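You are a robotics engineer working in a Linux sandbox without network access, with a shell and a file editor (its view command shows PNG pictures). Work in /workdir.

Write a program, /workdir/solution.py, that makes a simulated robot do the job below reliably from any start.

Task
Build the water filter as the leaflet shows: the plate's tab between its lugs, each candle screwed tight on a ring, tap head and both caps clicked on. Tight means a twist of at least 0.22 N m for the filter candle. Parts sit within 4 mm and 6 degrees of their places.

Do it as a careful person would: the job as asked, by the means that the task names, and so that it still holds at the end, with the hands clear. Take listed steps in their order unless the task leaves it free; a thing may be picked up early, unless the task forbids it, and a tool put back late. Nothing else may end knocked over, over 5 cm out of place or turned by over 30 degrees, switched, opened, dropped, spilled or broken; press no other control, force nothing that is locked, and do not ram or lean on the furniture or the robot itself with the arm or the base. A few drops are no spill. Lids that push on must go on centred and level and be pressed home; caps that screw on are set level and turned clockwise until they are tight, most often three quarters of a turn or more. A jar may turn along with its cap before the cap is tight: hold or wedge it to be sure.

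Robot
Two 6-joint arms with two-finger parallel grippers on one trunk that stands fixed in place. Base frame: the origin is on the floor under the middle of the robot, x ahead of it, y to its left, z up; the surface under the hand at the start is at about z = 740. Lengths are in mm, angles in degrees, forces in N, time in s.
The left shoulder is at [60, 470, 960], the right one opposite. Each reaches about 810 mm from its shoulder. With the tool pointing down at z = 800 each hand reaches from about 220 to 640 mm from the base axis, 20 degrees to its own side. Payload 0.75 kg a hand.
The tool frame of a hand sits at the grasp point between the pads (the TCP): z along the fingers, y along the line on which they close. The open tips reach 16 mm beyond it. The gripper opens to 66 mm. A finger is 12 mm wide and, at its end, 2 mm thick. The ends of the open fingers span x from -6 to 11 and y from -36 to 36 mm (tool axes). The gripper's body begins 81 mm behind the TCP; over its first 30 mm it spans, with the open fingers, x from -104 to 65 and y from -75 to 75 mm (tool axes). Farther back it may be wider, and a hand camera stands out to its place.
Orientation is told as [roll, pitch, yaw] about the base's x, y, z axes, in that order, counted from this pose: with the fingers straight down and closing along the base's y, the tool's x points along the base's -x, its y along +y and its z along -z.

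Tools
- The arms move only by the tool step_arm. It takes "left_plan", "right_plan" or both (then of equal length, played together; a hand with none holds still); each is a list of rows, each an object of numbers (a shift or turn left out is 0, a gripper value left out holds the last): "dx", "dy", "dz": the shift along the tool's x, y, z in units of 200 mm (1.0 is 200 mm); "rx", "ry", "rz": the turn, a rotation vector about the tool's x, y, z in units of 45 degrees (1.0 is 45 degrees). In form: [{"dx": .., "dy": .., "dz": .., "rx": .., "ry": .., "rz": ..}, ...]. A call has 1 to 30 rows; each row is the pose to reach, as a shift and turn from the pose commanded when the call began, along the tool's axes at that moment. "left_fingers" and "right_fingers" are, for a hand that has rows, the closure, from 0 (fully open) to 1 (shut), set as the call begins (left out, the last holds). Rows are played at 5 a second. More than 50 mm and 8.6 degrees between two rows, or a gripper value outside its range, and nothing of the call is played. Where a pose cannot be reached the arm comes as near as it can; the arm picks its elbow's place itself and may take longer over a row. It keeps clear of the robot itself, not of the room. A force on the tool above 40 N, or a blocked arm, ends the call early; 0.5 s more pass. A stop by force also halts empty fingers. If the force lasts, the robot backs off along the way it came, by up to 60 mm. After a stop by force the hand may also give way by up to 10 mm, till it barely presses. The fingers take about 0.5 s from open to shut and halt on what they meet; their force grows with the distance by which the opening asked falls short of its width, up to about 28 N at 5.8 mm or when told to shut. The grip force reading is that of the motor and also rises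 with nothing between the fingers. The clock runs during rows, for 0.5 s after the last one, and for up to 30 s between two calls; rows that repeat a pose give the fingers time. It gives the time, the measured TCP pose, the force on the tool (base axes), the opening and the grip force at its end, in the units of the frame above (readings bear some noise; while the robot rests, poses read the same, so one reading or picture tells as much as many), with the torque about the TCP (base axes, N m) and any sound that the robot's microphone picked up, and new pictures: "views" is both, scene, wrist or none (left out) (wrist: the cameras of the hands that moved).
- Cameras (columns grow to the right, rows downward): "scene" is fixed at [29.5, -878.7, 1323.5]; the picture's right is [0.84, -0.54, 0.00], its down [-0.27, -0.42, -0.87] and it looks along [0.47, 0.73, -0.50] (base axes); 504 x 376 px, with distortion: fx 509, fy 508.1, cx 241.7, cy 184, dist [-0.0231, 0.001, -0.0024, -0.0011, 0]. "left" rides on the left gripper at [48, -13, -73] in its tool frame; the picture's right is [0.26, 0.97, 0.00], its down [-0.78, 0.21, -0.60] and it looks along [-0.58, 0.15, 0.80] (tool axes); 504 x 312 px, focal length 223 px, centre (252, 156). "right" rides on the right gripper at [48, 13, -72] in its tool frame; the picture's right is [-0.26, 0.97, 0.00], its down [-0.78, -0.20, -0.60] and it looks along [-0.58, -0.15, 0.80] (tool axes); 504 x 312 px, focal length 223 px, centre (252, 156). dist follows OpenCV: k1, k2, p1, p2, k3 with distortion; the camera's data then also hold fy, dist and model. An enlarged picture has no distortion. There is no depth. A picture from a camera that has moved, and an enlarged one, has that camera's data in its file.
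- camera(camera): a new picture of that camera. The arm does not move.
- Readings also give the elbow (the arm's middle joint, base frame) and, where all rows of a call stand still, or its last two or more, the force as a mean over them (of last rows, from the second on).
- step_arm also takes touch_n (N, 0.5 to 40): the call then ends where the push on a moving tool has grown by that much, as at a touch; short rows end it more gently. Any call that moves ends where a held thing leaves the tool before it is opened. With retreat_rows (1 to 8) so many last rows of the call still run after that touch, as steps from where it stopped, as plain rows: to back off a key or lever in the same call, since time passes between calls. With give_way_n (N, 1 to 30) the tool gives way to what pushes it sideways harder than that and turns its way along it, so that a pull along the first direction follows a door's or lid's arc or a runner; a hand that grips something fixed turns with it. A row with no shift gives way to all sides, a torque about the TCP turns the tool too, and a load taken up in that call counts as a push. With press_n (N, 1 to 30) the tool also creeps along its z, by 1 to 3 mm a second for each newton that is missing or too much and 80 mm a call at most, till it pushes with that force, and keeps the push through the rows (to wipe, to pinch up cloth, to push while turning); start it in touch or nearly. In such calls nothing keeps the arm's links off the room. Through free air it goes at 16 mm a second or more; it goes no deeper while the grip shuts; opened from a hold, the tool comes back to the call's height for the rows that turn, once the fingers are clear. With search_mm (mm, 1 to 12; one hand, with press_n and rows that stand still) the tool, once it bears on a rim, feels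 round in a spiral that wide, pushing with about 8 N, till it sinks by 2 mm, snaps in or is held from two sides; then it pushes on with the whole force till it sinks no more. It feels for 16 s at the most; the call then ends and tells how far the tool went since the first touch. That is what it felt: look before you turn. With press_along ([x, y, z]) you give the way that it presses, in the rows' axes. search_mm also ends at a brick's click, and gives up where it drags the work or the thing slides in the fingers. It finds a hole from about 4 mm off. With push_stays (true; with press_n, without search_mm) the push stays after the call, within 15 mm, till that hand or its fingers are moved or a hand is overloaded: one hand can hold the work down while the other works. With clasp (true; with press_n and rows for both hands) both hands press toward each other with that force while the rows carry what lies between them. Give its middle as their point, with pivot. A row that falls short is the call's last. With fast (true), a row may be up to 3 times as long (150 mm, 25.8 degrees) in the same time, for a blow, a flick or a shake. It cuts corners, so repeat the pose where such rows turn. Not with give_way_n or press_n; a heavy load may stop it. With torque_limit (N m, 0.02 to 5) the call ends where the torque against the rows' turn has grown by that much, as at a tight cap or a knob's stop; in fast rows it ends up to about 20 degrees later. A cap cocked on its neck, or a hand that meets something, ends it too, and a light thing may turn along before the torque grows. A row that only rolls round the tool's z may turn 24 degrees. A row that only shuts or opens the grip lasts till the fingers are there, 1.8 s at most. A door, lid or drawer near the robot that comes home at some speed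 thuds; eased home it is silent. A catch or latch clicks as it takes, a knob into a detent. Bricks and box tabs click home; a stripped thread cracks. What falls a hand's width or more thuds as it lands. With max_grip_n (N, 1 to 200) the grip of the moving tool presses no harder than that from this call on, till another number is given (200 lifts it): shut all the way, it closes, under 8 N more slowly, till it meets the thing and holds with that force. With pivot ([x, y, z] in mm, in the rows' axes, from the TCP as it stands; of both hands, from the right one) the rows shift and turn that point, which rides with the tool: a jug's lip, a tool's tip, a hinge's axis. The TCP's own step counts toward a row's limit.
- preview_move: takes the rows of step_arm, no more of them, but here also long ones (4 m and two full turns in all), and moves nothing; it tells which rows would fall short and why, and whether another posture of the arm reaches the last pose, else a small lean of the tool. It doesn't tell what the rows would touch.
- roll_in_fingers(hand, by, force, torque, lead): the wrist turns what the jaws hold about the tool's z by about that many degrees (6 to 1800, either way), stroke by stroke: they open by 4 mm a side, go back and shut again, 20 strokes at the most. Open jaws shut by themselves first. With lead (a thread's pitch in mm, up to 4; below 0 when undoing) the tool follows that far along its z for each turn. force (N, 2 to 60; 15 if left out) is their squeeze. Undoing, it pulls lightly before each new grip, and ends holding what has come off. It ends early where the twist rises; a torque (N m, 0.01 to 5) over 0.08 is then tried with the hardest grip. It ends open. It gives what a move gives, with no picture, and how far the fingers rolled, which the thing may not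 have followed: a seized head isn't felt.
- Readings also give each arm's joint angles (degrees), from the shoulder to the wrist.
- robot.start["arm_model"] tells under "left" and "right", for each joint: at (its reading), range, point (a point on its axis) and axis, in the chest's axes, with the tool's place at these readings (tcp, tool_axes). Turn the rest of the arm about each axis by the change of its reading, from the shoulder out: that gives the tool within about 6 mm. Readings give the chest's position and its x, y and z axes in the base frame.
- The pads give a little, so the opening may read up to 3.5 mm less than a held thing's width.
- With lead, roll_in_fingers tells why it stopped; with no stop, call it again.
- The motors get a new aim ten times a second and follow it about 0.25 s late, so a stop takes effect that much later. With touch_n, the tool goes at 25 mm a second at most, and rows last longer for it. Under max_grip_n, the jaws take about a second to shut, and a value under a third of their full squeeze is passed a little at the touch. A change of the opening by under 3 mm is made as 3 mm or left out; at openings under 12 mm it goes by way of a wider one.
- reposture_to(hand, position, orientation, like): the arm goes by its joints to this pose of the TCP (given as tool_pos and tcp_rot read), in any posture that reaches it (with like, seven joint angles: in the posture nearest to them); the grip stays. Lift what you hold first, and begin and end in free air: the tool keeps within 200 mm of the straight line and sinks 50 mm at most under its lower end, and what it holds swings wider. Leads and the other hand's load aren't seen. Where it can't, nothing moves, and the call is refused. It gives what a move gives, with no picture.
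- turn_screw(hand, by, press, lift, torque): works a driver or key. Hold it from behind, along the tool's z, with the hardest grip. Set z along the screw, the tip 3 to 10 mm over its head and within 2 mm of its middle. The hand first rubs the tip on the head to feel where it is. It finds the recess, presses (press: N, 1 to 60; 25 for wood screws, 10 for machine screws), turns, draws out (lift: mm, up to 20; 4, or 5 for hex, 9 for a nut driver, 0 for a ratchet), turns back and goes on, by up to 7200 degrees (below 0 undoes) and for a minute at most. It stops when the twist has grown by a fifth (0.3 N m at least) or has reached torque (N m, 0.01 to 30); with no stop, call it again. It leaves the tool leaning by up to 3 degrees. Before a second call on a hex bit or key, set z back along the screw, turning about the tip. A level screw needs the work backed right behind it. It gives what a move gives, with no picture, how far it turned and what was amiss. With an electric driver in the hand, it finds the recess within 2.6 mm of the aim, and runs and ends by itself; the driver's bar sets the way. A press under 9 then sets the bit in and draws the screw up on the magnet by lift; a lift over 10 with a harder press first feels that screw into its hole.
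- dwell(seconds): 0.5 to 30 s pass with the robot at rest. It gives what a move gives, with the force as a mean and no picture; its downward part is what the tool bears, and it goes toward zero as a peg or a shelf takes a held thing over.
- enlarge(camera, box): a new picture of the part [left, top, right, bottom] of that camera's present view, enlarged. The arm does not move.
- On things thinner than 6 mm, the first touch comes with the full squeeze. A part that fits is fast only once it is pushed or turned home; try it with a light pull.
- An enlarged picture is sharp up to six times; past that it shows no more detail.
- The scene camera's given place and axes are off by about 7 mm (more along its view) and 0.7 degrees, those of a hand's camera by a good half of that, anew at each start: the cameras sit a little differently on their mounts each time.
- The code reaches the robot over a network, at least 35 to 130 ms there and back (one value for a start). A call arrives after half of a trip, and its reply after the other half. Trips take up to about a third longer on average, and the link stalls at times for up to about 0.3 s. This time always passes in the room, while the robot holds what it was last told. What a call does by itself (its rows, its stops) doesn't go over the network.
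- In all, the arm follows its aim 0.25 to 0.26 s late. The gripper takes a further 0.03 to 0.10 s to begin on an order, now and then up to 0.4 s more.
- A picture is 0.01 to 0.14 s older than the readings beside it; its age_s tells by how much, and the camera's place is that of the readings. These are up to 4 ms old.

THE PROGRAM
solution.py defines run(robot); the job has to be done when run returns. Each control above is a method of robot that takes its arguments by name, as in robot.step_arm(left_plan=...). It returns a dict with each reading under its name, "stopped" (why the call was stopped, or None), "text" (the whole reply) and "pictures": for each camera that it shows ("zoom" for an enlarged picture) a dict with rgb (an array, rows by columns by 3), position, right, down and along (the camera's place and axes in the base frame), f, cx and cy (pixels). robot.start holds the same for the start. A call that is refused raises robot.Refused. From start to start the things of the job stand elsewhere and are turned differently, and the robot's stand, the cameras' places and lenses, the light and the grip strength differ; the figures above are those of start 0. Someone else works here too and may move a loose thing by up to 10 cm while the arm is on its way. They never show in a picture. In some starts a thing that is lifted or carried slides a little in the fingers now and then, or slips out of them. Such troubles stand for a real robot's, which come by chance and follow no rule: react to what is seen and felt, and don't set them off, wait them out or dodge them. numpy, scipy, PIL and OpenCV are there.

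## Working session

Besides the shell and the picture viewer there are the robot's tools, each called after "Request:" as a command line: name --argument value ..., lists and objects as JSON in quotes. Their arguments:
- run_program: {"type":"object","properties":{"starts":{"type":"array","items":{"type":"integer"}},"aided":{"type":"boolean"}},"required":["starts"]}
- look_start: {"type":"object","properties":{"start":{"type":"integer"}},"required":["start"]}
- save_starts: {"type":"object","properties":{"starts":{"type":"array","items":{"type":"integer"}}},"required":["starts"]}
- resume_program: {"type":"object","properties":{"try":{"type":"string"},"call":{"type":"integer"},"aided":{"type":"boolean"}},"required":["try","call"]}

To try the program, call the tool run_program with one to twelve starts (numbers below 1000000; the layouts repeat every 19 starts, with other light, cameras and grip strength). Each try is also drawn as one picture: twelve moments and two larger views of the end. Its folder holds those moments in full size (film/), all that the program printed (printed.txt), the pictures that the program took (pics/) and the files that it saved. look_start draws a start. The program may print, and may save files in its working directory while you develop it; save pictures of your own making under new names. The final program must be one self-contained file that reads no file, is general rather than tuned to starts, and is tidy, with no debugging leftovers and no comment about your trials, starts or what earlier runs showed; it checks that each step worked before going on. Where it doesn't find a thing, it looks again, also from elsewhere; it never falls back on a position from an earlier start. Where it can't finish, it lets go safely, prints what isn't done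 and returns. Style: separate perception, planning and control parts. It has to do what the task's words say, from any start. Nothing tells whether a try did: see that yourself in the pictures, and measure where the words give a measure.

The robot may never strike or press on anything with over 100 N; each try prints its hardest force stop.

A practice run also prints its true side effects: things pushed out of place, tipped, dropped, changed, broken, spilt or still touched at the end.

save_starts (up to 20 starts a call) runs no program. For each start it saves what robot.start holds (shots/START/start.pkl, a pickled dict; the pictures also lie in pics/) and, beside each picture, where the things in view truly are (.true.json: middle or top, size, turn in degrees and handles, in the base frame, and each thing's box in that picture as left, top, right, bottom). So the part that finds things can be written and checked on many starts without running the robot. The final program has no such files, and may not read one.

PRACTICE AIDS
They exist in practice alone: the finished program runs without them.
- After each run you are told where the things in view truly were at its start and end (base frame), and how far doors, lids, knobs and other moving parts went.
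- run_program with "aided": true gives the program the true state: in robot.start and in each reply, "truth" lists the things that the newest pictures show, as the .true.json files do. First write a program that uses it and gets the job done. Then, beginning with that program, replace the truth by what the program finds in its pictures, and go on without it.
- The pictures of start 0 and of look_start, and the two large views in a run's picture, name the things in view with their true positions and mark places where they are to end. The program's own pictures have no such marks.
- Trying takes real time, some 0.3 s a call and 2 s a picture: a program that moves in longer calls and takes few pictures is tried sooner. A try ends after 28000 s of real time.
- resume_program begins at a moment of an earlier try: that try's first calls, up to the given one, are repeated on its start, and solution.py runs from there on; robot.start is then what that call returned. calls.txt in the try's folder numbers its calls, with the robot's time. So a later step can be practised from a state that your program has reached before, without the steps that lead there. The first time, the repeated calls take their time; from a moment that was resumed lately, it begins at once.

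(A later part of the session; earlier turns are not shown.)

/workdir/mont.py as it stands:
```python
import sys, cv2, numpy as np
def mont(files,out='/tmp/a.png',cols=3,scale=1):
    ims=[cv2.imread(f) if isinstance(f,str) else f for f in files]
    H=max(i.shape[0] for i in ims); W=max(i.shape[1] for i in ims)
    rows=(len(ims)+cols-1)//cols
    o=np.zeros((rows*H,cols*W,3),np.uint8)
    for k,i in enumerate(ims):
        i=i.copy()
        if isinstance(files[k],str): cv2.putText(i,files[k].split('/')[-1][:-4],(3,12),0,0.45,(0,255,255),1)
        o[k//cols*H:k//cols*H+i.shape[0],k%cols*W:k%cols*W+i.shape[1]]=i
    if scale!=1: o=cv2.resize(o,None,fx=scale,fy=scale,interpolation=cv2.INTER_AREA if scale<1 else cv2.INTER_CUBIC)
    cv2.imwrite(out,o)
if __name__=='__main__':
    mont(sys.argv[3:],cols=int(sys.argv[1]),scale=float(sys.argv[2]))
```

```bash
cd /workdir; cat src2/watch.py; cd runs/063_start85; grep -n "" log.txt | sed -n '/ck09\|step 9/,$p' | head -120; ls | tail -50
```

```text
from haul import *
from find import *

# =============================================================================
# Perception: measuring the parts with the hands' cameras
# =============================================================================

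GOOD_FIT = 0.36
UNCALIBRATED = vec(30.0, 30.0, 30.0, 5.0, 5.0, 8.0)
IN_HAND_SPREAD = vec(3.0, 0.8, 3.0, 2.0, 5.0, 2.5)


class Watcher:
    """Keeps the room's poses and the arms' calibration true to the pictures."""

    def __init__(self, room, arms):
        self.room, self.calibration = room, Calibration(arms)

    def _prepared(self, view, arm, part):
        """The view, told what may hide the part; through a clear part the lines of other things show, too."""
        view.blockers = self.room.things([part, arm.held])
        if arm.held not in (None, part):
            view.blockers.append((arm.held.shape, view.pose @ inverse(arm.mount) @ arm.in_hand))
        for shape, T in view.blockers if part.shape.clear else ():
            view.hide_edges(shape, T, 2.0)
        return view

    def view_of(self, arm, part, T, margin):
        return self._prepared(arm.photograph(apply(T, part.shape.hull), margin), arm, part)

    def share_seen(self, arm, part, tool):
        """The share of a part's edges that the camera would show at this tool pose."""
        edges = Edges(part.shape, part.pose, self._prepared(arm.placed(arm.lens, tool), arm, part))
        return len(edges.points) / max(edges.total, 1)

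    def _is_other(self, arm, part, fit):
        """Whether a fit has found another part of the same kind."""
        twins = [other for other in self.room.of_kind(part.kind) if other not in (part, arm.held) and not other.lost]
        return any(norm(other.centre - apply(fit.pose, part.shape.centre)) < 20.0 for other in twins)

    def sight_tank(self, arm, guesses, slack):
        """The fit of the tank and of its turn in the view of an arm that may not be calibrated yet, or None."""
        tank = self.room.the("tank")
        view = self.view_of(arm, tank, guesses[0], slack + 10.0)
        fit = best_fit(tank.shape, guesses, view, slack, UNCALIBRATED)
        if len(guesses) > 1:
            fit = best_fit(tank.shape, turns_of(fit.pose, 12.0), view, 4.0, UNCALIBRATED)
        return fit if fit.score > GOOD_FIT + 0.06 else None

    def identify(self, arm, part, guesses):
        """Tells whether the part has about one of these poses, and if so takes that for its pose."""
        view = self.view_of(arm, part, guesses[0], 30.0)
        aslant = [T for T in guesses if 15.0 < angle_between(axis_of(T), UP) < 120.0]
        guesses = guesses + [turned(T, rot_z(angle), apply(T, part.shape.centre))
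                             for T in aslant for angle in range(30, 360, 30)]
        if part.kind in KEYED:
            guesses = turns_of(guesses[0], 120.0)
        fits = [best_fit(part.shape, [T], view, 16.0, vec(15, 15, 5, 6, 6, 8), reach=4.0) for T in guesses]
        if part.kind == "plate":
            fit = max(fits, key=lambda fit: tab_score(fit.pose, view))
            fit.score *= tab_score(fit.pose, view) > CHANCE
        else:
            fit = max(fits, key=lambda fit: fit.gain * (1.2 if angle_between(axis_of(fit.pose), UP) < 10.0 else 1.0))
        if fit.score < GOOD_FIT + 0.04 or fit.share < 0.3 or self._is_other(arm, part, fit):
            return False
        part.expect(fit.pose, LOOSE)
        self.calibration.add(arm, part.stay, fit)
        return True

    def measure(self, arm, part, slack=8.0, steady=3.0):
        """Looks for a part within some slack of its pose. Where it has moved more than steady, a new stay begins."""
        view = self.view_of(arm, part, part.pose, slack + 4.0)
        spread = np.r_[slack, slack, part.stay.spread[2:5] + [0.8, 0.4, 0.4], 5.0]
        fit = best_fit(part.shape, [part.pose], view, slack, spread, reach=part.stay.spread[3] / 3.0)
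        may_have_turned = part.kind in KEYED and slack > 15.0
        if may_have_turned:
            turns = [part.pose @ pose(R=rot_z(side * turn)) for turn in (7.0, 14.0, 21.0, 28.0) for side in (-1, 1)]
            other = best_fit(part.shape, turns, view, slack, spread, reach=part.stay.spread[3] / 3.0)
            fit = other if other.score > fit.score + 0.02 and other.gain > fit.gain + 3.0 else fit
        shift = norm(apply(fit.pose, part.shape.centre) - part.centre)
        as_just_seen = bool(part.stay.sightings) and shift < 2.0
        if fit.score < GOOD_FIT - 0.08 * as_just_seen or self._is_other(arm, part, fit):
            return False
        if may_have_turned and part.kind == "plate":
            here, *elsewhere = [tab_score(T, view) for T in turns_of(fit.pose, 120.0)]
            if max(elsewhere) > max(GOOD_FIT, 2.0 * here):
                return False
        turn = abs(wrap(yaw_of(fit.pose) - yaw_of(part.pose))) if part.kind in KEYED else 0.0
        if shift > steady or turn > 2.5:
            part.renew(fit.pose)
        self.calibration.add(arm, part.stay, fit)
        return True

    def missing_neighbours(self, arm, point):
        """The tall parts near a point that the camera should show where they are believed to be, but does not."""
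        picture, missing = arm.photograph(), []
        for part in self.room.parts:
            if part is not arm.held and not part.lost and not part.seat and part.shape.size > 50.0 \
                    and norm((part.centre - point)[:2]) < 200.0 + part.shape.size:
                view = self._prepared(arm.placed(picture, arm.tool), arm, part)
                edges = Edges(part.shape, part.pose, view)
                if len(edges.points) > 0.6 * edges.total and \
                        best_fit(part.shape, [part.pose], view, 10.0, STANDING).score < GOOD_FIT - 0.06:
                    missing.append(part)
        return missing

    def measure_in_hand(self, arm):
        """Finds how the held part lies between the fingers; a clear one shows well enough only over the dark board."""
        part, T = arm.held, arm.tool @ arm.in_hand
        if part.shape.clear and self.room.ground(place_of(T), -50.0) < BOARD_TOP:
            return False
        view = self.view_of(arm, part, T, 10.0)
        tool = arm.tool
        T, pads = tool @ arm.in_hand, apply(tool, [PAD_MIDDLE, 0.0, 6.0])
        stiffness, pivot = stiffness_along(tool, IN_HAND_SPREAD), apply(inverse(T), pads)
        swings = [turned(T, rot_z(angle), pads) for angle in ((0, -2, 2, -4, 4, -6, 6) if arm.grasp.on_wall else (0,))]
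        fit = best_fit(part.shape, swings, view, 4.0, stiffness, pivot)
        if fit.share < 0.14 or fit.share < 0.2 and not arm.grasp.on_wall:
            return False
        if fit.score < GOOD_FIT + 0.08:
            slips = [shifted(turned(T, rot(tool[:3, 1] * angle), pads), -UP * sink)
                     for angle in (0, -10, 10, -22, 22, -36, 36) for sink in (0.0, 7.0)]
            other = best_fit(part.shape, slips, view, 12.0, stiffness, pivot)
            fit = other if other.score > fit.score + 0.08 and other.share > 0.14 else fit
        found = fit.score > (GOOD_FIT + 0.2 if part.shape.clear else GOOD_FIT - 0.06)
        if found:
            arm.in_hand = inverse(tool) @ fit.pose
        return found
369:== step 9 fitting the ring call 598 t 163.0
370: > review ('ring', '[397.5 -84.9 759.2 lean 0.0 yaw 0.2]')
371:  m202 ring 0.72/0.91 d [ 0.7  0.4 -0.7  0.1 -0.1  0. ] 0.1s
372: < next_transfer ('right', '13.9', ('top', -1.5, 0), True) 1s
373: > take_hold ('right', 'ring', ('top', -1.5, 0), '[397.9 -84.7 759.2 lean 0.0 yaw 0.3]', 'call', 601)
374:  m203 ring 0.68/0.94 d [-0.1 -0.2 -0.1  0.  -0.1  0. ] 0.1s
375:  m204 ring 0.68/0.94 d [-0.2 -0.1 -0.2  0.1 -0.   0. ] 0.1s
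376: < take_hold ('open', 33.2) 0s
377:  m205 hand ring 0.67/0.77 d [ 1.  -1.2  0.4 -1.   0.4 -1. ] 0.0s
378:  m206 hand ring 0.61/0.77 d [-0.  -0.  -0.   0.2  0.8  0. ] 0.0s
379:  m207 plate 0.51/0.31 d [ 0.1  0.1 -0.   0.1  0.1 -0.2] 0.1s
380:  m208 hand ring 0.57/0.77 d [-0.   0.   0.1  0.1 -0.3 -0. ] 0.1s
381:    g z 958.8 miss [ 1.2 -0.1  2.5 -0.1 -0.2 -0. ] F [ 3.9 -1.6 10.3] 
382:    g z 956.1 miss [ 1.5  0.3  2.3 -0.1 -0.1 -0. ] F [ 2.7 -2.8  9.5] 
383:    g z 953.5 miss [ 1.5 -0.1  2.2 -0.1 -0.2 -0.1] F [ 3.9 -1.2  9.8] 
384:    g z 951.0 miss [ 1.5 -0.3  2.2 -0.1 -0.4 -0.2] F [ 5.  -2.2  9.6] 
385:    g z 949.5 miss [ 1.6 -0.8  3.2 -0.2 -0.5 -0. ] F [ 6.6 -1.8 15.6] 
386: < lower 7.5 0s
387:  m209 ring 0.17/0.87 d [-1.3 -4.8  8.6  4.   8.5 -0. ] 0.3s
388:  m210 plate 0.53/0.38 d [-0.5 -2.7  0.   0.1  0.  -0. ] 0.2s
389:  m211 ring 0.20/0.80 d [ 2.6 -0.9  4.4  3.1  2.   0. ] 0.2s
390:  m212 plate 0.56/0.64 d [-0.2 -0.2 -0.1 -0.2  0.2 -0.1] 0.1s
391:While fitting the ring: the ring does not show in its place.
392:  m213 ring 0.26/0.88 d [-0.4 -2.8  8.2  7.4  7.2  0.4] 0.2s
393:  m214 ring 0.25/0.81 d [6.1 1.6 1.9 3.  3.8 0.8] 0.2s
394:  m215 ring 0.39/0.91 d [-0.6  0.5 11.5 13.1  8.6 -0. ] 0.2s
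395: < identify ('ring', False, 1, '[432.8 -641.9 932.2 lean 0.2 yaw 110.9]', '[435.1 -640.0 932.3 lean 0.1 yaw -84.3]') 1s
396:  m216 ring 0.32/0.90 d [-0.9  0.7  2.7  7.3  6.6  0.3] 0.2s
397:  m217 ring 0.26/0.88 d [1.3 3.4 2.  9.1 4.9 0.4] 0.1s
398:  m218 ring 0.34/0.95 d [-0.4  2.3  4.7  8.7  5.1 -0.1] 0.2s
399: < identify ('ring', False, 1, '[433.3 -644.6 940.0 lean 0.0 yaw 0.0]', '[435.1 -640.0 932.3 lean 0.1 yaw -84.3]') 1s
400:  m219 ring 0.68/0.86 d [ 2.7 -4.  -2.  -0.6  0.3  0.1] 0.1s
401:  m220 ring 0.74/0.67 d [ 3.7 -2.2 -1.3  0.  -0.2  0. ] 0.1s
402:  m221 ring 0.68/0.77 d [ 3.2 -3.1 -1.1 -0.3 -0.1  0. ] 0.2s
403: < identify ('ring', False, 1, '[368.3 -589.6 932.5 lean 0.0 yaw 0.0]', '[435.1 -640.0 932.3 lean 0.1 yaw -84.3]') 1s
404:  m222 ring 0.70/0.64 d [ 2.5  3.6 -6.8  0.9 -0.   0.1] 0.1s
405:  m223 ring 0.67/0.77 d [ 3.1  3.6 -8.4 -0.3  0.2 -0. ] 0.2s
406:  m224 ring 0.62/0.80 d [ 2.9  3.1 -8.5 -0.7  0.2  0. ] 0.1s
407: < identify ('ring', False, 1, '[443.3 -567.1 940.0 lean 0.0 yaw 0.0]', '[435.1 -640.0 932.3 lean 0.1 yaw -84.3]') 1s
408:  m225 ring 0.14/1.00 d [-3.1  2.9  2.6  2.7  3.4  0.3] 0.1s
409:  m226 ring 0.12/0.82 d [ 6.3 -7.6 -0.4 -0.2  5.5 -4.1] 0.1s
410:  m227 ring 0.04/0.76 d [-5.2  7.3 -0.4  0.2  0.6  1.6] 0.1s
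411:  m228 ring 0.06/0.87 d [ 1.   2.8 -0.4  1.6 -0.9  0.9] 0.1s
412:  m229 ring 0.15/0.96 d [2.9 5.6 0.4 0.4 1.2 4.7] 0.1s
413:  m230 ring 0.09/0.96 d [11.1 -8.5  0.7  3.9  1.4 -0.8] 0.2s
414:  m231 ring 0.09/0.89 d [-11.5  -5.1  -0.6  -2.6  -3.1   0.9] 0.2s
415:  m232 ring 0.12/0.81 d [-3.4 -0.  -2.2 -0.2 -3.  -0.7] 0.3s
416:  m233 ring 0.12/0.84 d [-3.  -9.9  1.9 -0.1 -2.6  4.1] 0.2s
417:  m234 ring 0.12/0.85 d [ -2.8 -12.   -0.2  -3.1   1.7   1.6] 0.2s
418:  m235 ring 0.46/0.89 d [ 1.3 -3.8  1.  -4.5 -4.9 17.7] 0.2s
419:  m236 ring 0.44/0.90 d [ 0.3 -4.1  0.8 -5.   0.8 -8.6] 0.1s
420:  m237 ring 0.06/0.89 d [ 1.7 -1.   0.8  2.5  0.7 -0.2] 0.2s
421:  m238 ring 0.14/0.88 d [ 1.2 -1.9 -2.6  4.7 -2.5  5.4] 0.1s
422: < identify ('ring', False, 1, '[434.0 -640.2 947.8 lean 64.1 yaw 142.5]', '[433.5 -644.7 948.9 lean 68.9 yaw 88.4]') 3s
423:  m239 ring 0.33/0.81 d [ 2.3 -2.1 -5.5  1.6  3.9 -3.2] 0.2s
424:  m240 ring 0.37/0.88 d [ 2.3 -2.4  0.5 -0.9  3.8 -3. ] 0.2s
425:  m241 ring 0.33/0.87 d [ 2.2 -2.4  0.8 -5.8  7.9 -6.6] 0.3s
426:  m242 ring 0.37/0.62 d [ 2.4 -5.2 -8.9 -5.8  9.7 -1. ] 0.2s
427:  m243 ring 0.37/0.70 d [  2.7  -5.8  -9.6 -11.5   4.5  -2.3] 0.1s
428:  m244 ring 0.33/0.76 d [  2.6  -5.1  -7.7 -13.7  -0.1  -0.2] 0.1s
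429:  m245 ring 0.33/0.70 d [  2.3  -5.6  -9.9 -10.3  -4.3   0.8] 0.1s
430:  m246 ring 0.35/0.59 d [ 2.3 -4.3 -8.7 -4.3 -6.6  0.9] 0.1s
431:  m247 ring 0.29/0.88 d [ 2.3 -2.4  0.6 -6.7 -8.5  8.1] 0.1s
432:  m248 ring 0.37/0.88 d [ 2.5 -2.8 -0.3 -2.1 -5.1  5.1] 0.1s
433:  m249 ring 0.38/0.83 d [ 2.6 -5.6 -6.6 -1.8 -3.1  3.7] 0.1s
434:  m250 ring 0.36/0.94 d [ 2.1  0.5 -1.3  1.1  0.3 -1.3] 0.1s
435:  m251 ring 0.30/0.88 d [-0.5 -6.1  0.3  7.9 -0.7  5.4] 0.1s
436:  m252 ring 0.31/0.84 d [ 0.8 -5.6 -2.6  1.8 -1.2  2.3] 0.1s
437:  m253 ring 0.31/0.85 d [-1.9 -6.9 -4.   3.3  0.1  3.3] 0.3s
438:  m254 ring 0.31/0.89 d [ 1.6 -5.4 -0.9 -0.8  1.3  0.7] 0.3s
439:  m255 ring 0.27/0.86 d [ 2.3 -5.3 -1.7 -4.6 -4.9 -4.8] 0.2s
440:  m256 ring 0.30/0.88 d [ 2.  -5.7 -5.  -6.7 -6.  -6.1] 0.2s
441:  m257 ring 0.25/0.91 d [ -4.8  -9.8   4.8 -12.   -7.6  -0.5] 0.1s
442:  m258 ring 0.26/0.72 d [-1.3 -6.8 -4.1 -3.2 -5.7  0. ] 0.1s
443:  m259 ring 0.24/0.70 d [ 2.7 -5.3 -7.6 -1.2 -5.8  1.5] 0.1s
444:  m260 ring 0.21/0.88 d [-5.2 -9.5  2.7  2.8 -1.4 -1.9] 0.1s
445:  m261 ring 0.38/0.65 d [ 2.9 -5.1 -9.9 10.4 -5.9  0.4] 0.1s
446:  m262 ring 0.34/0.66 d [ 2.4 -5.2 -9.8  9.3  1.6 -2.1] 0.2s
447:  m263 ring 0.38/0.83 d [-0.2 -3.2 -3.9  6.1  1.7  2.2] 0.1s
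448:  m264 ring 0.44/0.89 d [-0.2 -3.2 -3.6  1.7  4.7 -0.3] 0.1s
449:  m265 ring 0.32/0.86 d [-0.6 -3.2 -3.1 -0.7  6.  -1.3] 0.1s
450:  m266 ring 0.36/0.89 d [ 1.  -4.5 -1.2 -6.3  0.  -6.2] 0.2s
451:  m267 ring 0.40/0.58 d [  1.3  -5.   -6.4 -11.8   6.1  -1.8] 0.2s
452:  m268 ring 0.36/0.55 d [ 1.4 -4.5 -6.9 -9.5  0.2 -0.2] 0.2s
453:  m269 ring 0.37/0.73 d [ 2.  -4.8 -7.7 -9.1 -6.2 -0.6] 0.3s
454:  m270 ring 0.29/0.75 d [ 0.9 -4.4 -6.4 -4.6 -6.7  1. ] 0.2s
455:  m271 ring 0.41/0.71 d [  2.4  -5.5  -9.2  -1.6 -10.7   2.3] 0.2s
456:  m272 ring 0.42/0.85 d [  3.1  -5.   -7.1   6.7 -17.4   2.3] 0.1s
457:  m273 ring 0.37/0.87 d [ 0.7 -3.6  0.9  3.5 -7.3  5.6] 0.1s
458:  m274 ring 0.37/0.88 d [ 0.7 -3.6  0.4  1.3 -1.4  1.5] 0.1s
459: < identify ('ring', False, 1, '[369.0 -588.0 941.5 lean 32.1 yaw 120.8]', '[433.5 -644.7 948.9 lean 68.9 yaw 88.4]') 6s
460:  m275 ring 0.34/0.86 d [ 4.1  0.3 -2.3  2.1  2.1 -2.9] 0.1s
461:  m276 ring 0.33/0.93 d [ 4.4 -0.6  3.5 -0.3  4.8 -3. ] 0.1s
462:  m277 ring 0.34/0.88 d [ 4.3 -1.6  1.4 -5.2  7.3 -6.1] 0.1s
463:  m278 ring 0.29/0.88 d [ 4.4 -1.   2.8 -9.2  6.1 -5.7] 0.2s
464:  m279 ring 0.37/0.70 d [  5.3  -5.3  -9.6 -10.9   4.9  -1.4] 0.1s
465:  m280 ring 0.30/0.76 d [  5.1  -3.7  -7.2 -10.9  -0.4  -0. ] 0.2s
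466:  m281 ring 0.34/0.73 d [  5.1  -4.3  -7.6 -10.5  -6.5  -0.1] 0.1s
467:  m282 ring 0.29/0.64 d [ 4.7 -3.6 -8.1 -4.9 -5.9  1.8] 0.1s
468:  m283 ring 0.36/0.60 d [  5.   -3.2  -7.6   1.4 -10.6  -1.3] 0.2s
469:  m284 ring 0.34/0.88 d [ 4.7 -2.   0.6 -2.8 -6.8  6.9] 0.2s
470:  m285 ring 0.35/0.88 d [ 4.8 -3.  -1.5 -2.5 -1.   2.4] 0.2s
471:  m286 ring 0.38/0.86 d [ 4.3 -0.2 -3.   1.  -0.2  4.3] 0.2s
472:  m287 ring 0.21/0.86 d [ 2.8 -7.1  0.1  3.2 -1.2  3.3] 0.2s
473:  m288 ring 0.31/0.87 d [ 3.2 -5.8 -0.9  3.6 -1.3  4. ] 0.2s
474:  m289 ring 0.28/0.80 d [-0.1 -7.9 -1.8  4.2  1.4  4.5] 0.2s
475:  m290 ring 0.26/0.70 d [ 5.6 -5.1 -3.  -1.9 -1.3 -2.5] 0.2s
476:  m291 ring 0.30/0.89 d [ 4.  -5.4 -2.5  1.6 -2.9 -1.7] 0.2s
477:  m292 ring 0.23/0.80 d [ 1.7 -8.  -2.1 -9.   0.2 -0.2] 0.2s
478:  m293 ring 0.22/0.76 d [-0.5 -8.2 -1.  -4.1 -0.   2.3] 0.1s
479:  m294 ring 0.23/0.62 d [ 1.7 -6.7 -4.8 -1.9 -4.2 -0.4] 0.1s
480:  m295 ring 0.17/0.78 d [-2.4 -9.2  0.6  0.3  1.3 -0.3] 0.1s
481:  m296 ring 0.18/0.83 d [-1.2 -9.9  1.2  0.4 -1.7  0.6] 0.1s
482:  m297 ring 0.29/0.62 d [ 4.6 -5.3 -7.4  9.  -6.1  1.4] 0.1s
483:  m298 ring 0.32/0.73 d [  5.6  -5.  -10.1   8.7   1.   -2.1] 0.1s
484:  m299 ring 0.38/0.84 d [ 3.1 -3.3 -5.   5.9  2.   3.1] 0.1s
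485:  m300 ring 0.43/0.89 d [ 2.7 -3.1 -3.8  1.6  3.9  3.5] 0.1s
486:  m301 ring 0.51/0.54 d [ 3.4 -3.9 -5.9 -1.7  6.7 -3. ] 0.1s
487:  m302 ring 0.37/0.86 d [ 4.2 -4.1 -1.9 -4.8  0.2 -5. ] 0.4s
488:  m303 ring 0.30/0.78 d [ 4.5 -3.6 -2.  -6.  -3.3 -6.8] 0.1s
m955ring.jpg
m956ring.jpg
m957ring.jpg
m958ring.jpg
m959ring.jpg
m960ring.jpg
m961ring.jpg
m962ring.jpg
m963ring.jpg
m964ring.jpg
m965ring.jpg
m966ring.jpg
m967ring.jpg
m968ring.jpg
m969ring.jpg
m970ring.jpg
m971ring.jpg
m972ring.jpg
m973ring.jpg
m974ring.jpg
m975ring.jpg
m976ring.jpg
m977ring.jpg
m978ring.jpg
m979ring.jpg
m980ring.jpg
m981ring.jpg
m982ring.jpg
m983ring.jpg
m984ring.jpg
m985ring.jpg
m986ring.jpg
m987ring.jpg
m988ring.jpg
m989ring.jpg
m990ring.jpg
m991ring.jpg
m992ring.jpg
m993ring.jpg
m994ring.jpg
m995ring.jpg
m996ring.jpg
m997ring.jpg
m998ring.jpg
m999ring.jpg
pics
printed.txt
replies.txt
solution.py
views.pkl
```

```bash
cd /workdir/runs/063_start85; python3 ../../mont.py 3 1 m208*.jpg m209*.jpg m211*.jpg m213*.jpg m215*.jpg m216*.jpg; grep -n "truth\|TRUE\|ring" printed.txt | tail -20
```

```text
1:While fitting the ring: the ring does not show in its place.
2:While fitting the ring: the ring is not to be found.
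3:While fitting the ring: the ring is not to be found.
4:While fitting the ring: the ring is not to be found.
5:While fitting the ring: the ring is not to be found.
6:While fitting the ring: the ring is not to be found.
7:While fitting the ring: the ring is not to be found.
8:While fitting the ring: the ring is not to be found.
```

View /tmp/a.png

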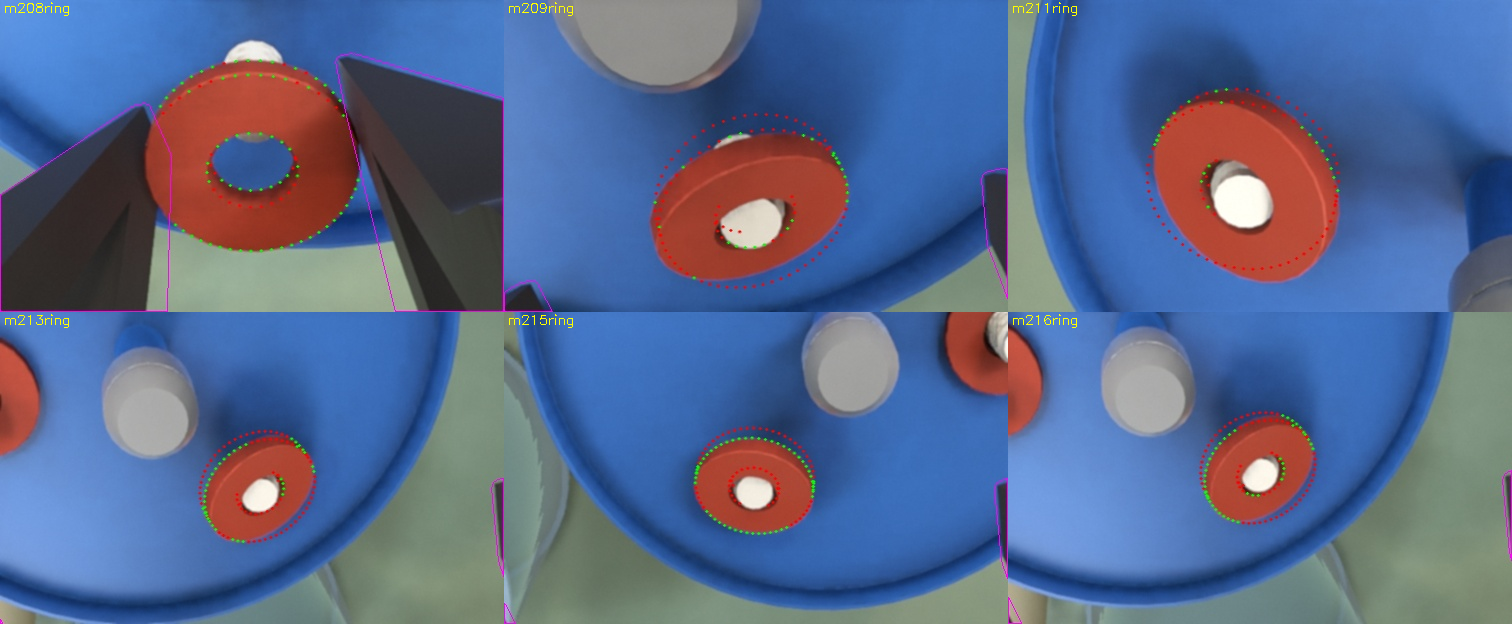

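```bash
cd /workdir/runs; for d in 061_* 063_* 057_* 054_*; do awk -v d=$d '/^== step/{s=$3} (s>=7&&s<=9)&&/< lower/{printf "%s ", $3} (s>=7&&s<=9)&&/^While/{printf "[W] "} END{print d}' $d/log.txt; done; cat ../src2/arm.py
```

```text
3.9 2.8 4.1 061_start71
3.4 5.1 2.3 061_start72
4.7 4.6 3.0 061_start73
4.2 5.9 4.8 061_start74
4.7 7.3 3.0 061_start75
6.0 3.1 4.8 061_start76
2.0 4.0 5.9 [W] 2.4 061_start77
1.1 4.6 2.5 061_start78
4.9 5.5 5.1 061_start79
3.3 4.6 3.3 061_start80
3.4 2.3 1.3 061_start81
2.5 4.7 3.5 061_start82
4.8 5.1 3.7 063_start83
3.8 3.5 3.5 063_start84
2.4 6.1 7.5 [W] [W] [W] [W] [W] [W] [W] [W] 063_start85
5.2 3.8 [W] 3.1 -2.7 063_start86
3.6 3.9 3.9 063_start87
2.1 5.4 7.0 063_start88
5.4 -0.7 1.9 063_start89
2.9 4.5 4.8 063_start90
4.2 3.6 3.4 063_start91
4.3 7.1 3.6 063_start92
6.6 4.5 5.5 063_start95
4.0 1.8 1.7 063_start97
3.2 5.1 0.8 057_start60
1.1 4.5 3.3 057_start61
057_start62
5.0 3.4 3.6 057_start63
6.6 5.9 6.2 057_start65
3.9 4.2 3.0 057_start66
4.1 4.4 4.7 057_start67
4.1 1.4 3.9 057_start68
4.1 5.7 -1.2 057_start69
4.6 3.6 -1.1 057_start70
5.5 3.2 6.6 054_start41
4.2 5.1 2.6 054_start42
2.8 4.8 3.7 054_start43
1.6 2.7 3.7 054_start46
5.2 1.7 1.4 054_start47
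2.2 1.7 3.7 054_start49
2.7 4.5 3.2 054_start50
5.9 3.6 4.3 054_start55
3.8 3.7 3.7 054_start56
4.4 4.1 5.5 054_start57
4.6 5.7 5.8 054_start58
2.7 2.4 4.8 054_start64
from kin import *
from calib import *

# =============================================================================
# Control: one arm
# =============================================================================

FULL_OPENING = 66.0
JOINT_STIFFNESS = vec(2.0, 2.8, 5.0, 1.0, 1.0, 0.3)  # N m per degree

# How far (degrees) a command has to lead each joint against friction and the arm's weight, when the joint
# rises and when it falls: a share for each of the arm's three levers, and a constant.
LAGS = np.array([
    [[0, 0, 0, 0.2], [-1.77, -0.66, -0.66, 0.33], [-0.38, -2.34, 0, 0.63],
     [0, 0, 0, 0.15], [0, 0, -1.1, 0.3], [0, 0, 0, 0.2]],
    [[0, 0, 0, -0.15], [-5.25, -2.79, -2.95, -0.61], [-0.27, -3.76, 0, 0.07],
     [0, 0, 0, -0.13], [0, 0, -1.1, -0.25], [0, 0, 0, -0.15]]])


def angles_to_axes(angles):
    return Rotation.from_euler("xyz", angles, degrees=True).as_matrix() @ FINGERS_DOWN


def axes_to_angles(R):
    return Rotation.from_matrix(R @ FINGERS_DOWN).as_euler("xyz", degrees=True)


def row_for(step):
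    values = np.r_[step[:3, 3] / 200.0, rot_log(step[:3, :3]) / 45.0]
    return dict(zip(("dx", "dy", "dz", "rx", "ry", "rz"), values.tolist()))


class Arm:
    """One arm with its gripper and camera. Its tool pose is the true one, as far as the calibration knows it."""

    def __init__(self, robot, side):
        self.robot, self.side = robot, side
        model, chest = robot.start["arm_model"][side], np.array(robot.start["chest position"])
        self.as_read, self.linkage = Linkage(model, chest), Linkage(model, chest)
        self.held, self.in_hand, self.grasp, self.empty_opening = None, None, None, 0.0
        self.trim, self.bare_trim, self.sounds = np.zeros((2, 6)), np.zeros((2, 6)), []
        self._note(robot.start)
        self._lose_aim()
        self.lens = View(robot.start["pictures"][side])
        self.given_mount = self.lens.pose = inverse(self.read) @ self.lens.pose
        self.finger_fit = sight_fingers(self.lens, self.opening)
        self.correct(np.zeros(len(ERROR_SPREAD)))

    def correct(self, errors):
        self.errors, self.linkage.offsets = errors, errors[:6]
        self.linkage.base = pose(self.linkage.shoulder + errors[6:9], rot([*errors[9:11], 0.0]))
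        self.mount = self.given_mount @ pose(errors[11:14], rot(errors[14:]))

    @property
    def tool(self):
        return self.linkage.forward(self.joints)

    @property
    def clicked(self):
        return any("snap" in sound or "click" in sound for sound in self.sounds)

    def _note(self, reply):
        self.joints = np.array(reply[self.side + "_joint angles"])[JOINTS]
        self._note_pose(pose(reply[self.side + "_tool_pos"], angles_to_axes(reply[self.side + "_tcp_rot"])))
        self.opening = reply[self.side + "_grip_width"]
        self.force = np.array(reply[self.side + "_contact_force"])
        self.moment = np.array(reply[self.side + "_moment"])
        self.sounds += [line for line in reply.get("text", "").splitlines() if line.startswith("heard")]
        return reply

    def _note_pose(self, read):
        """Takes the joints from the pose as read, which has finer digits than they have."""
        solved = self.as_read.inverse(read)
        self.read = read
        if solved is not None and np.abs(solved - self.joints).max() < 20.0:
            self.joints = solved

    def _lose_aim(self):
        self.aim, self.aim_known = self.read, False

    def lags(self, q):
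        """How far each joint's command has to lead the joint, when it rises and when it falls."""
        return LAGS @ np.r_[self.linkage.levers(q), 1.0] + self.trim

    def lead_for(self, q, force):
        """How far the joints' commands have to lead for the TCP to exert a force."""
        return np.degrees(self.linkage.jacobian(q)[:3].T @ force) / 1000.0 / JOINT_STIFFNESS

    def fix_aim(self):
        """Gives the arm an absolute command, so that the relative rows start from a known pose. Needs free air."""
        if not self.aim_known:
            aim = self.as_read.forward(self.joints + self.lags(self.joints).mean(0))
            try:
                self._note(self.robot.reposture_to(hand=self.side, position=place_of(aim).tolist(),
                                                   orientation=axes_to_angles(aim[:3, :3]).tolist()))
                self.aim, self.aim_known = aim, True
            except self.robot.Refused:
                pass

    def play(self, commands, **options):
        """Plays joint commands as rows; returns why they were stopped, if they were."""
        poses = [self.aim]
        for command in commands:
            poses += between(poses[-1], self.as_read.forward(command), 48.0, 8.3)
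        return self._play_poses(poses, options)

    def roll(self, angle, step=8.3, **options):
        """Turns the tool about its own axis and leaves the rest of the command as it is."""
        count = int(abs(angle) / step) + 1
        return self._play_poses([self.aim @ pose(R=rot_z(a)) for a in np.linspace(0.0, angle, count + 1)], options)

    def _play_poses(self, poses, options):
        for first in range(1, len(poses), 30):
            rows = [row_for(inverse(self.aim) @ T) for T in poses[first:first + 30]]
            reply = self._note(self.robot.step_arm(**{self.side + "_plan": rows}, **options))
            self.aim = poses[first + len(rows) - 1]
            if reply["stopped"] or "reach" in reply["text"]:
                self._lose_aim()
                return reply["stopped"] or "out of reach"
        return None

    def follow(self, path, learn=False, push=None, **options):
        """Goes along a joint path, with each command led by what friction, weight and a push will take from it."""
        at, way, commands = self.joints, np.zeros(6), []
        for q in path:
            moving = np.abs(q - at) > 0.05
            way = np.where(moving, np.sign(q - at), way)
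            rising, falling = self.lags(q)
            lead = (rising + falling + way * (rising - falling)) / 2
            if push is not None:
                lead += self.lead_for(q, push)
            if not commands and len(path) > 1:
                commands.append(at + lead)
            at = np.where(moving, q, at)
            commands.append(at + lead)
        stopped = self.play(commands + commands[-1:], **options)
        if stopped:
            raise Setback(f"the {self.side} arm stopped: {stopped}")
        if learn:
            miss = np.clip(at - self.joints, -0.8, 0.8) * np.abs(way)
            self.trim += 0.3 * miss * np.where([way > 0, way < 0], 1.0, 0.5)

    def line(self, T, step=25.0):
        """The joint path of a straight line to a pose."""
        path = [self.linkage.inverse(X) for X in between(self.tool, T, step, 6.0)]
        if any(q is None for q in path):
            raise Setback(f"a pose is beyond the {self.side} arm's reach")
        return path

    def glide(self, T, step=25.0, **options):
        self.follow(self.line(T, step), **options)

    def settle(self, T, within=0.6, tries=5):
        """Corrects the pose in free air till it is close enough; its height may be less exact."""
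        for _ in range(tries):
            miss = difference(T, self.tool)
            if norm(miss[:3] * [1.0, 1.0, 0.4]) < within and norm(miss[3:]) < within:
                break
            self.glide(T, learn=True)

    def _work_fingers(self, closure, force):
        still = {self.side + "_plan": [{"dx": 0.0}] * 2, self.side + "_fingers": float(closure)}
        if self._note(self.robot.step_arm(**still, max_grip_n=force))["stopped"]:
            self._lose_aim()

    def open(self, width=FULL_OPENING):
        if abs(self.opening - width) > 3.0:
            self._work_fingers(1.0 - min(width, FULL_OPENING) / FULL_OPENING, 200)

    def shut(self, force=200):
        self._work_fingers(1.0, force)

    def feel_empty_grip(self):
        self.shut()
        self.empty_opening = self.opening

    def take(self, part, grasp):
        self.held, self.grasp, self.in_hand = part, grasp, inverse(self.tool) @ part.pose
        self.bare_trim = self.trim.copy()
        self.sounds.clear()

    def release(self):
        """Takes all push off the held part and opens the fingers."""
        self.held, self.trim = None, self.bare_trim
        if self.aim_known:
            self.play([self.joints + self.lags(self.joints).mean(0)] * 2)
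        self.open(self.grasp.opening)

    def photograph(self, points=None, margin=0.0):
        """A view from the hand's camera with the fingers masked, enlarged to some points and a margin round them."""
        self.lens.pose = self.tool @ self.mount
        box = None if points is None else self.lens.box_round(points, margin)
        if box is None:
            view = View(self.robot.camera(camera=self.side)["pictures"][self.side])
        else:
            view = View(self.robot.enlarge(camera=self.side, box=box.tolist())["pictures"]["zoom"])
        self._note_pose(view.pose @ inverse(self.given_mount))
        return self.placed(view, self.tool)

    def placed(self, view, tool):
        """The view as the camera has it at this tool pose."""
        view.pose, view.hidden = tool @ self.mount, np.zeros_like(view.hidden)
        for piece in Fingers(self.opening).pieces():
            view.hide(apply(tool, piece), 0.8)
        return view
```

```bash
cd /workdir; cat src2/plan.py
```

```text
from room import *

# =============================================================================
# Planning: grasps, seats and places to set things down
# =============================================================================

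FINGERTIP, PAD_MIDDLE, WALL_THICKNESS = 16.4, 3.0, 3.4
HAND_ROOM = Shape([("", (0, 0), [(0, 0), (110, 0), (110, 1), (0, 1)])])
LEAST_ELBOWS = 42.0, 34.0  # as a rule and in need: a straight arm reads its own friction as a large force


class Grasp:
    """A tool pose in a part's frame. Grasps of one family differ only by a turn about the part's axis."""

    def __init__(self, family, T, width, penalty=0.0):
        self.family, self.pose, self.width, self.penalty = family, T, width, penalty
        self.tilt = angle_between(axis_of(T), -UP)
        self.opening = min(max(width + 18.0, 36.0), FULL_OPENING)
        self.on_wall = width == WALL_THICKNESS

    def drawn_back(self, tool):
        """The tool pose from which the fingers come: straight over a wall, or else back along the fingers."""
        return shifted(tool, axis_of(tool @ inverse(self.pose)) * 60.0 if self.on_wall else -axis_of(tool) * 50.0)


def tool_at(point, depth, azimuth, tilt, across=PAD_MIDDLE):
    """The tool pose that has a point between its pads, at some depth behind the fingertips."""
    R = tool_axes(azimuth, tilt)
    return pose(point - R @ [across, 0.0, FINGERTIP - depth], R)


def top_grasps(lowest, depth, width, most=55, across=PAD_MIDDLE, penalty=0.0):
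    """Grasps across a round part from above, with the fingertips down to the given height on it."""
    tilts = [tilt for tilt in range(-55, 56, 5) if abs(tilt) <= most and (tilt % 10 == 0 or abs(tilt) > 30)]
    heights = {tilt: lowest + depth * bearing(tilt)[0] + 5.0 * abs(bearing(tilt)[1]) for tilt in tilts}
    return [Grasp(("top", lowest, tilt), tool_at(UP * heights[tilt], depth, azimuth, tilt, across), width, penalty)
            for tilt in tilts for azimuth in range(0, 360, 15)]


def body_grasps(height, depth, width, tilts=(20, 35, 45, 55, 70, 90, 110, 135, 150), penalty=0.0):
    """Grasps across a round part at a slant, to turn it over."""
    return [Grasp(("body", height, side * tilt), tool_at(UP * height, depth, azimuth, side * tilt), width, penalty)
            for tilt in tilts for side in (-1, 1) for azimuth in range(0, 360, 15)]


def wall_grasps(radius, top, depth, tilts, skip=0, penalty=0.0):
    """Grasps on the wall of an open vessel that lean along the rim; the pads lie along the chord that they cover."""
    grasps = []
    for tilt, side in itertools.product(tilts, (-1, 1)):
        height, chord = top - depth / 2 * bearing(tilt)[0], side * (90.0 - 7.0 * min(tilt / 52.0, 1.0) ** 3)
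        for angle in range(skip, 361 - max(skip, 1), 10):
            tool = tool_at(bearing(angle) * radius + UP * height, depth / 2, angle + chord, tilt)
            grasps.append(Grasp(("wall", side, tilt), tool, WALL_THICKNESS, penalty))
    return grasps


WALL_TILTS = (-30, -15, 0, 15, 25, 35, 45)
GRASPS = {
    "tank": (wall_grasps(79.8, 185.0, 44.0, WALL_TILTS, 40) + wall_grasps(79.8, 185.0, 28.0, [52], 40, penalty=6.0)
             + wall_grasps(79.8, 185.0, 23.0, [58], 40, penalty=12.0)),
    "barrel": wall_grasps(80.0, 135.0, 26.0, [*WALL_TILTS, 52]),
    "plate": top_grasps(27.0, 16.0, 13.4),
    "lid": top_grasps(15.0, 7.0, 55.6),
    "ring": top_grasps(-1.5, 3.8, 34.0, most=40) + top_grasps(0.3, 2.0, 34.0, most=30, penalty=3.0),
    "candle": (top_grasps(62.0, 18.0, 47.8, most=0, across=0.0) + body_grasps(62.0, 16.0, 47.8)
               + body_grasps(32.0, 13.0, 47.8, (135, 144), 10.0) + body_grasps(78.0, 13.0, 47.8, (36, 45), 10.0)),
    "strainer": top_grasps(35.5, 3.5, 47.0) + body_grasps(26.0, 12.0, 56.4),
    "dust cap": top_grasps(2.5, 5.0, 56.0) + body_grasps(8.0, 5.0, 56.0),
    "tap head": top_grasps(13.5, 5.0, 29.4) + body_grasps(18.0, 6.0, 29.4),
    "vent cap": top_grasps(2.5, 6.0, 22.0) + body_grasps(8.0, 6.0, 22.0),
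}


def reach_cost(room, arm, part, T, grasp, rise=40.0, elbow=LEAST_ELBOWS[0], deck=0.0):
    """How awkward it is to hold the part at pose T with this grasp, and to come and go; None if it can't be done."""
    tool = T @ grasp.pose
    tilt = angle_between(axis_of(tool), -UP)
    if tilt > (60.0 if part.kind == "tank" else 57.0) or abs(tool[2, 1]) > 0.45:
        return None
    postures = [posture(arm, X) for X in (tool, shifted(tool, UP * rise), grasp.drawn_back(tool))]
    if any(q is None or q[2] < elbow - 6.0 for q in postures):
        return None
    if postures[0][2] < elbow or np.ptp(postures, axis=0).max() > 60.0:
        return None
    obstacles, fingers = room.obstacles([part]), 2 * len(FINGER_BALLS)
    points, radii = arm_balls(arm, postures[0], grasp.opening)
    above = points[:, 2] - radii - room.ground(points)
    if min(above[:fingers].min(), (points[:fingers, 2] - radii[:fingers]).min() - deck) < -1.2:
        return None
    points[:fingers, 2] += 6.0
    gap = min(above[fingers:].min() - 3.0, gap_to(obstacles, points, radii, 18.0))
    if gap > 2.5:
        gap = min(gap, gap_to([(part.shape, T)], points[fingers:], radii[fingers:], 18.0),
                  gap_to(obstacles, *arm_balls(arm, postures[2], grasp.opening), 18.0))
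    if gap <= 2.5:
        return None
    bent, (twist, bend, roll) = min(q[2] for q in postures), postures[0][3:]
    at_elbow = 0.25 * max(0.0, 70.0 - bent) + 0.6 * max(0.0, 48.0 - bent)
    at_wrist = 0.03 * abs(twist) + 0.3 * max(0.0, 30.0 - bend) + 0.015 * abs(roll) + 0.1 * max(0.0, abs(roll) - 130.0)
    return grasp.penalty + 18.0 - gap + 0.12 * tilt + 12.0 * abs(tool[2, 1]) + at_elbow + at_wrist


def ways_to_take(room, arm, part, T, grasps=None, **limits):
    """The grasps that work on the part at pose T, with their costs, best first."""
    deck = room.support(place_of(T))
    deck *= deck > BOARD_TOP
    costs = [(reach_cost(room, arm, part, T, grasp, deck=deck, **limits), grasp)
             for grasp in grasps or GRASPS[part.kind]]
    return sorted([way for way in costs if way[0] is not None], key=lambda way: way[0])


class Goal:
    """Where a part is to go: a pose, or any turn of it about its own axis."""

    def __init__(self, T, any_turn, rise=40.0, most_tilt=180.0):
        self.pose, self.any_turn, self.rise, self.most_tilt = T, any_turn, rise, most_tilt
        self.known = {}

    def way(self, room, arm, part, grasp):
        """The cost and the tool pose of the best way to get there with this grasp, or None."""
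        key = arm.side, grasp.family if self.any_turn else grasp
            poses = [self.pose @ pose(R=rot_z(a)) for a in (range(0, 360, 15) if self.any_turn else [0])]
            ways = [(reach_cost(room, arm, part, T, grasp, self.rise), T @ grasp.pose)
                    for T in poses if grasp.tilt <= self.most_tilt]
            self.known[key] = min([way for way in ways if way[0] is not None], key=lambda way: way[0], default=None)


def way_as_held(room, arm, goal):
    """The way to a goal for a part as it lies in the hand; the fingers may touch down a little before it does."""
    grasp = Grasp(None, inverse(arm.in_hand), arm.grasp.width)
    for height in (0.0, 3.0, 6.0):
        raised = Goal(shifted(goal.pose, UP * height), goal.any_turn, goal.rise, goal.most_tilt + 6.0)
        way = raised.way(room, arm, arm.held, grasp)
        if way is not None:
            return way
    return None


class Transfer:
    """One arm takes a part with a grasp and brings it to a goal, where the tool has the given pose."""

    def __init__(self, cost, arm, grasp, goal, tool):
        self.cost, self.arm, self.grasp, self.goal, self.tool = cost, arm, grasp, goal, tool


def best_transfer(room, arm, part, ways, goal):
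    best = None
    for cost, grasp in ways:
        if best is not None and cost >= best.cost:
            break
        way = goal.way(room, arm, part, grasp)
        if way is not None and (best is None or cost + way[0] < best.cost):
            best = Transfer(cost + way[0], arm, grasp, goal, way[1])
    return best


def is_tall(shape):
    return shape.hull[:, 2].max() > 80.0


def crowding(room, part):
    """The loose parts that stand near enough to a part to keep a hand from it, the tall and the near ones first."""
    def gap(other):
        return norm((other.centre - part.centre)[:2]) - other.shape.rings[:, 2].max() - 50.0 * is_tall(other.shape)

    loose = [other for other in room.parts if other is not part and other not in room.stack()]
    return sorted((other for other in loose if gap(other) < 50.0), key=gap)


def free_spots(room, part, lean=0.0):
    """Level places on the board and on the table beside it where the part fits, each with its gap to other things."""
    radius = part.shape.size + 10.0 if 45.0 < lean < 135.0 else part.shape.rings[:, 2].max()
    x, y = np.meshgrid(np.arange(-270.0, 151.0, 10.0), np.arange(-1000.0, 401.0, 10.0))
    x, y = x.ravel(), y.ravel()
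    foot = min(radius, 25.0) + 8.0
    to_edges = np.sort(BOARD_HALF - np.abs(np.c_[x, y]))
    on_board = (to_edges[:, 0] > foot) & (to_edges[:, 1] > radius)
    beside = (y < -BOARD_HALF[1] - radius - 15.0) & (y > TABLE_SEAM + foot + 15.0) & (x > TABLE_FRONT + 20.0 + radius)
    beside |= (y < TABLE_SEAM - foot - 15.0) & (x > -280.0 + radius)
    spots = apply(room.board, np.c_[x, y, np.where(on_board, 0.0, TABLE_TOP - BOARD_TOP)][on_board | beside])
    gaps = np.full(len(spots), 60.0)
    strays, low = room.strays(), [other.shape for other in room.parts if not other.seat and not is_tall(other.shape)]
    for k, (shape, T) in enumerate([*strays, *room.things([part]), *room.reserved]):
        outline = outline_of(shape, T)
        offsets = spots[:, None, :2] - outline
        sides = np.roll(outline, -1, axis=0) - outline
        inside = (sides[:, 0] * offsets[..., 1] - sides[:, 1] * offsets[..., 0] > 0.0).all(1)
        crowds = shape is SHAPES["tank"] or is_tall(part.shape) and shape in low
        elbow_room = 25.0 * crowds + 100.0 * (k < len(strays))
        gaps = np.minimum(gaps, np.linalg.norm(offsets, axis=2).min(1) * ~inside - radius - elbow_room)
    return spots[gaps > 7.0], gaps[gaps > 7.0]


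def spread_out(spots, costs, apart, count):
    """The cheapest spots that lie some way apart."""
    chosen = []
    for k in np.argsort(costs):
        if len(chosen) < count and all(norm(spots[k] - spots[j]) >= apart for j in chosen):
            chosen.append(k)
    return chosen


def span(arm, points):
    return np.linalg.norm((points - arm.linkage.shoulder)[..., :2], axis=-1)


def fits_at(room, part, T, gap=6.0):
    skin = apply(T, part.shape.skin)
    return gap_to(room.obstacles([part]), skin, np.zeros(len(skin))) > gap


def seat_goal(room, seat):
    most_tilt = 7.0 if seat.screws else 21.0 if seat.clicks or seat.kind == "barrel" else 41.0
    return Goal(room.seat_pose(seat), seat.kind not in KEYED, seat.rise, most_tilt)


def grasp_in_seat(room, arm, part, seat):
    """The best grasp with which to press or screw a part that has entered its seat."""
    most_tilt = seat_goal(room, seat).most_tilt
    ways = ways_to_take(room, arm, part, part.pose, [grasp for grasp in GRASPS[part.kind] if grasp.tilt <= most_tilt])
    if not ways:
        raise Setback(f"the {part.kind} cannot be taken where it sits")
    return ways[0][1]


def resting_goals(room, arm, builder, part, lean, count):
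    """Goals for a part at this lean, where the arm can leave it and the builder can take it."""
    spots, gaps = free_spots(room, part, lean)
    costs = np.maximum(span(builder, spots), 450.0) + 1.5 * np.maximum(span(arm, spots) - 580.0, 0.0) - 1.5 * gaps
    costs += 0.1 * np.linalg.norm(spots - part.centre, axis=1) + 2.0 * np.maximum(300.0 - span(builder, spots), 0.0)
    for k in spread_out(spots, costs, 70.0 if lean else 35.0, count):
        for yaw in range(0, 360, 30) if lean or part.kind in KEYED else [0]:
            T = rest_pose(part.shape, spots[k], lean, yaw)
            if fits_at(room, part, T):
                yield Goal(T, part.kind not in KEYED)


def dark_goals(room, arm, part):
    """Goals on the board with as much bare board round them as there is."""
    spots, gaps = free_spots(room, part)
    insets = (BOARD_HALF - np.abs(room.on_board(spots)[:, :2])).min(1)
    costs = np.maximum(span(arm, spots), 450.0) - 2.0 * np.minimum(insets, 130.0) - 2.0 * gaps
    return [Goal(rest_pose(part.shape, spots[k]), True) for k in spread_out(spots, costs, 50.0, 5) if insets[k] > 0.0]


def next_transfer(room, arms, builder, part, goal):
    """The transfer that brings a part to its goal, or else to a rest from which the way there is shorter; or None.

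    With no goal, the part is to stand upright at a rest where the builder can take it with ease.
    """
    near = [arm for arm in arms if span(arm, part.centre) < 900.0]
    for elbow in LEAST_ELBOWS:
        ways = {arm: ways_to_take(room, arm, part, part.pose, elbow=elbow) for arm in near}
        if any(ways.values()):
            break
    direct = goal and best_transfer(room, builder, part, ways.get(builder, []), goal)
    if direct is not None and direct.cost < 30.0:
        return direct
    best = (np.inf, None) if direct is None else (direct.cost - 12.0, direct)
    for lean in sorted((0.0, *OTHER_RESTS.get(part.kind, ()))):
        if best[1] is not None and lean or lean > part.lean + 15.0:
            break
        for arm in [arm for arm in ways if ways[arm]]:
            for rest in resting_goals(room, arm, builder, part, lean, 3 if lean else 6):
                first = best_transfer(room, arm, part, ways[arm], rest)
                if first is not None and first.cost < best[0]:
                    onward = onward_cost(room, builder, part, rest.pose, goal)
                    best = min(best, (first.cost + onward, first), key=lambda option: option[0])
    return best[1]


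def onward_cost(room, builder, part, T, goal):
    """The cost of the builder's next transfer from pose T, or a high one that grows with what is left to do."""
    lean = angle_between(axis_of(T), UP)
    ways = ways_to_take(room, builder, part, T)
    if lean < 1.0 and goal is None and ways:
        return ways[0][0]
    if lean < 1.0 and goal is not None:
        onward = best_transfer(room, builder, part, ways, goal)
        if onward is not None:
            return onward.cost
    costs = [cost for cost, grasp in ways if grasp.tilt < 56.0]
    return 100.0 + lean + min(costs, default=50.0 + span(builder, place_of(T)) / 5.0)
```

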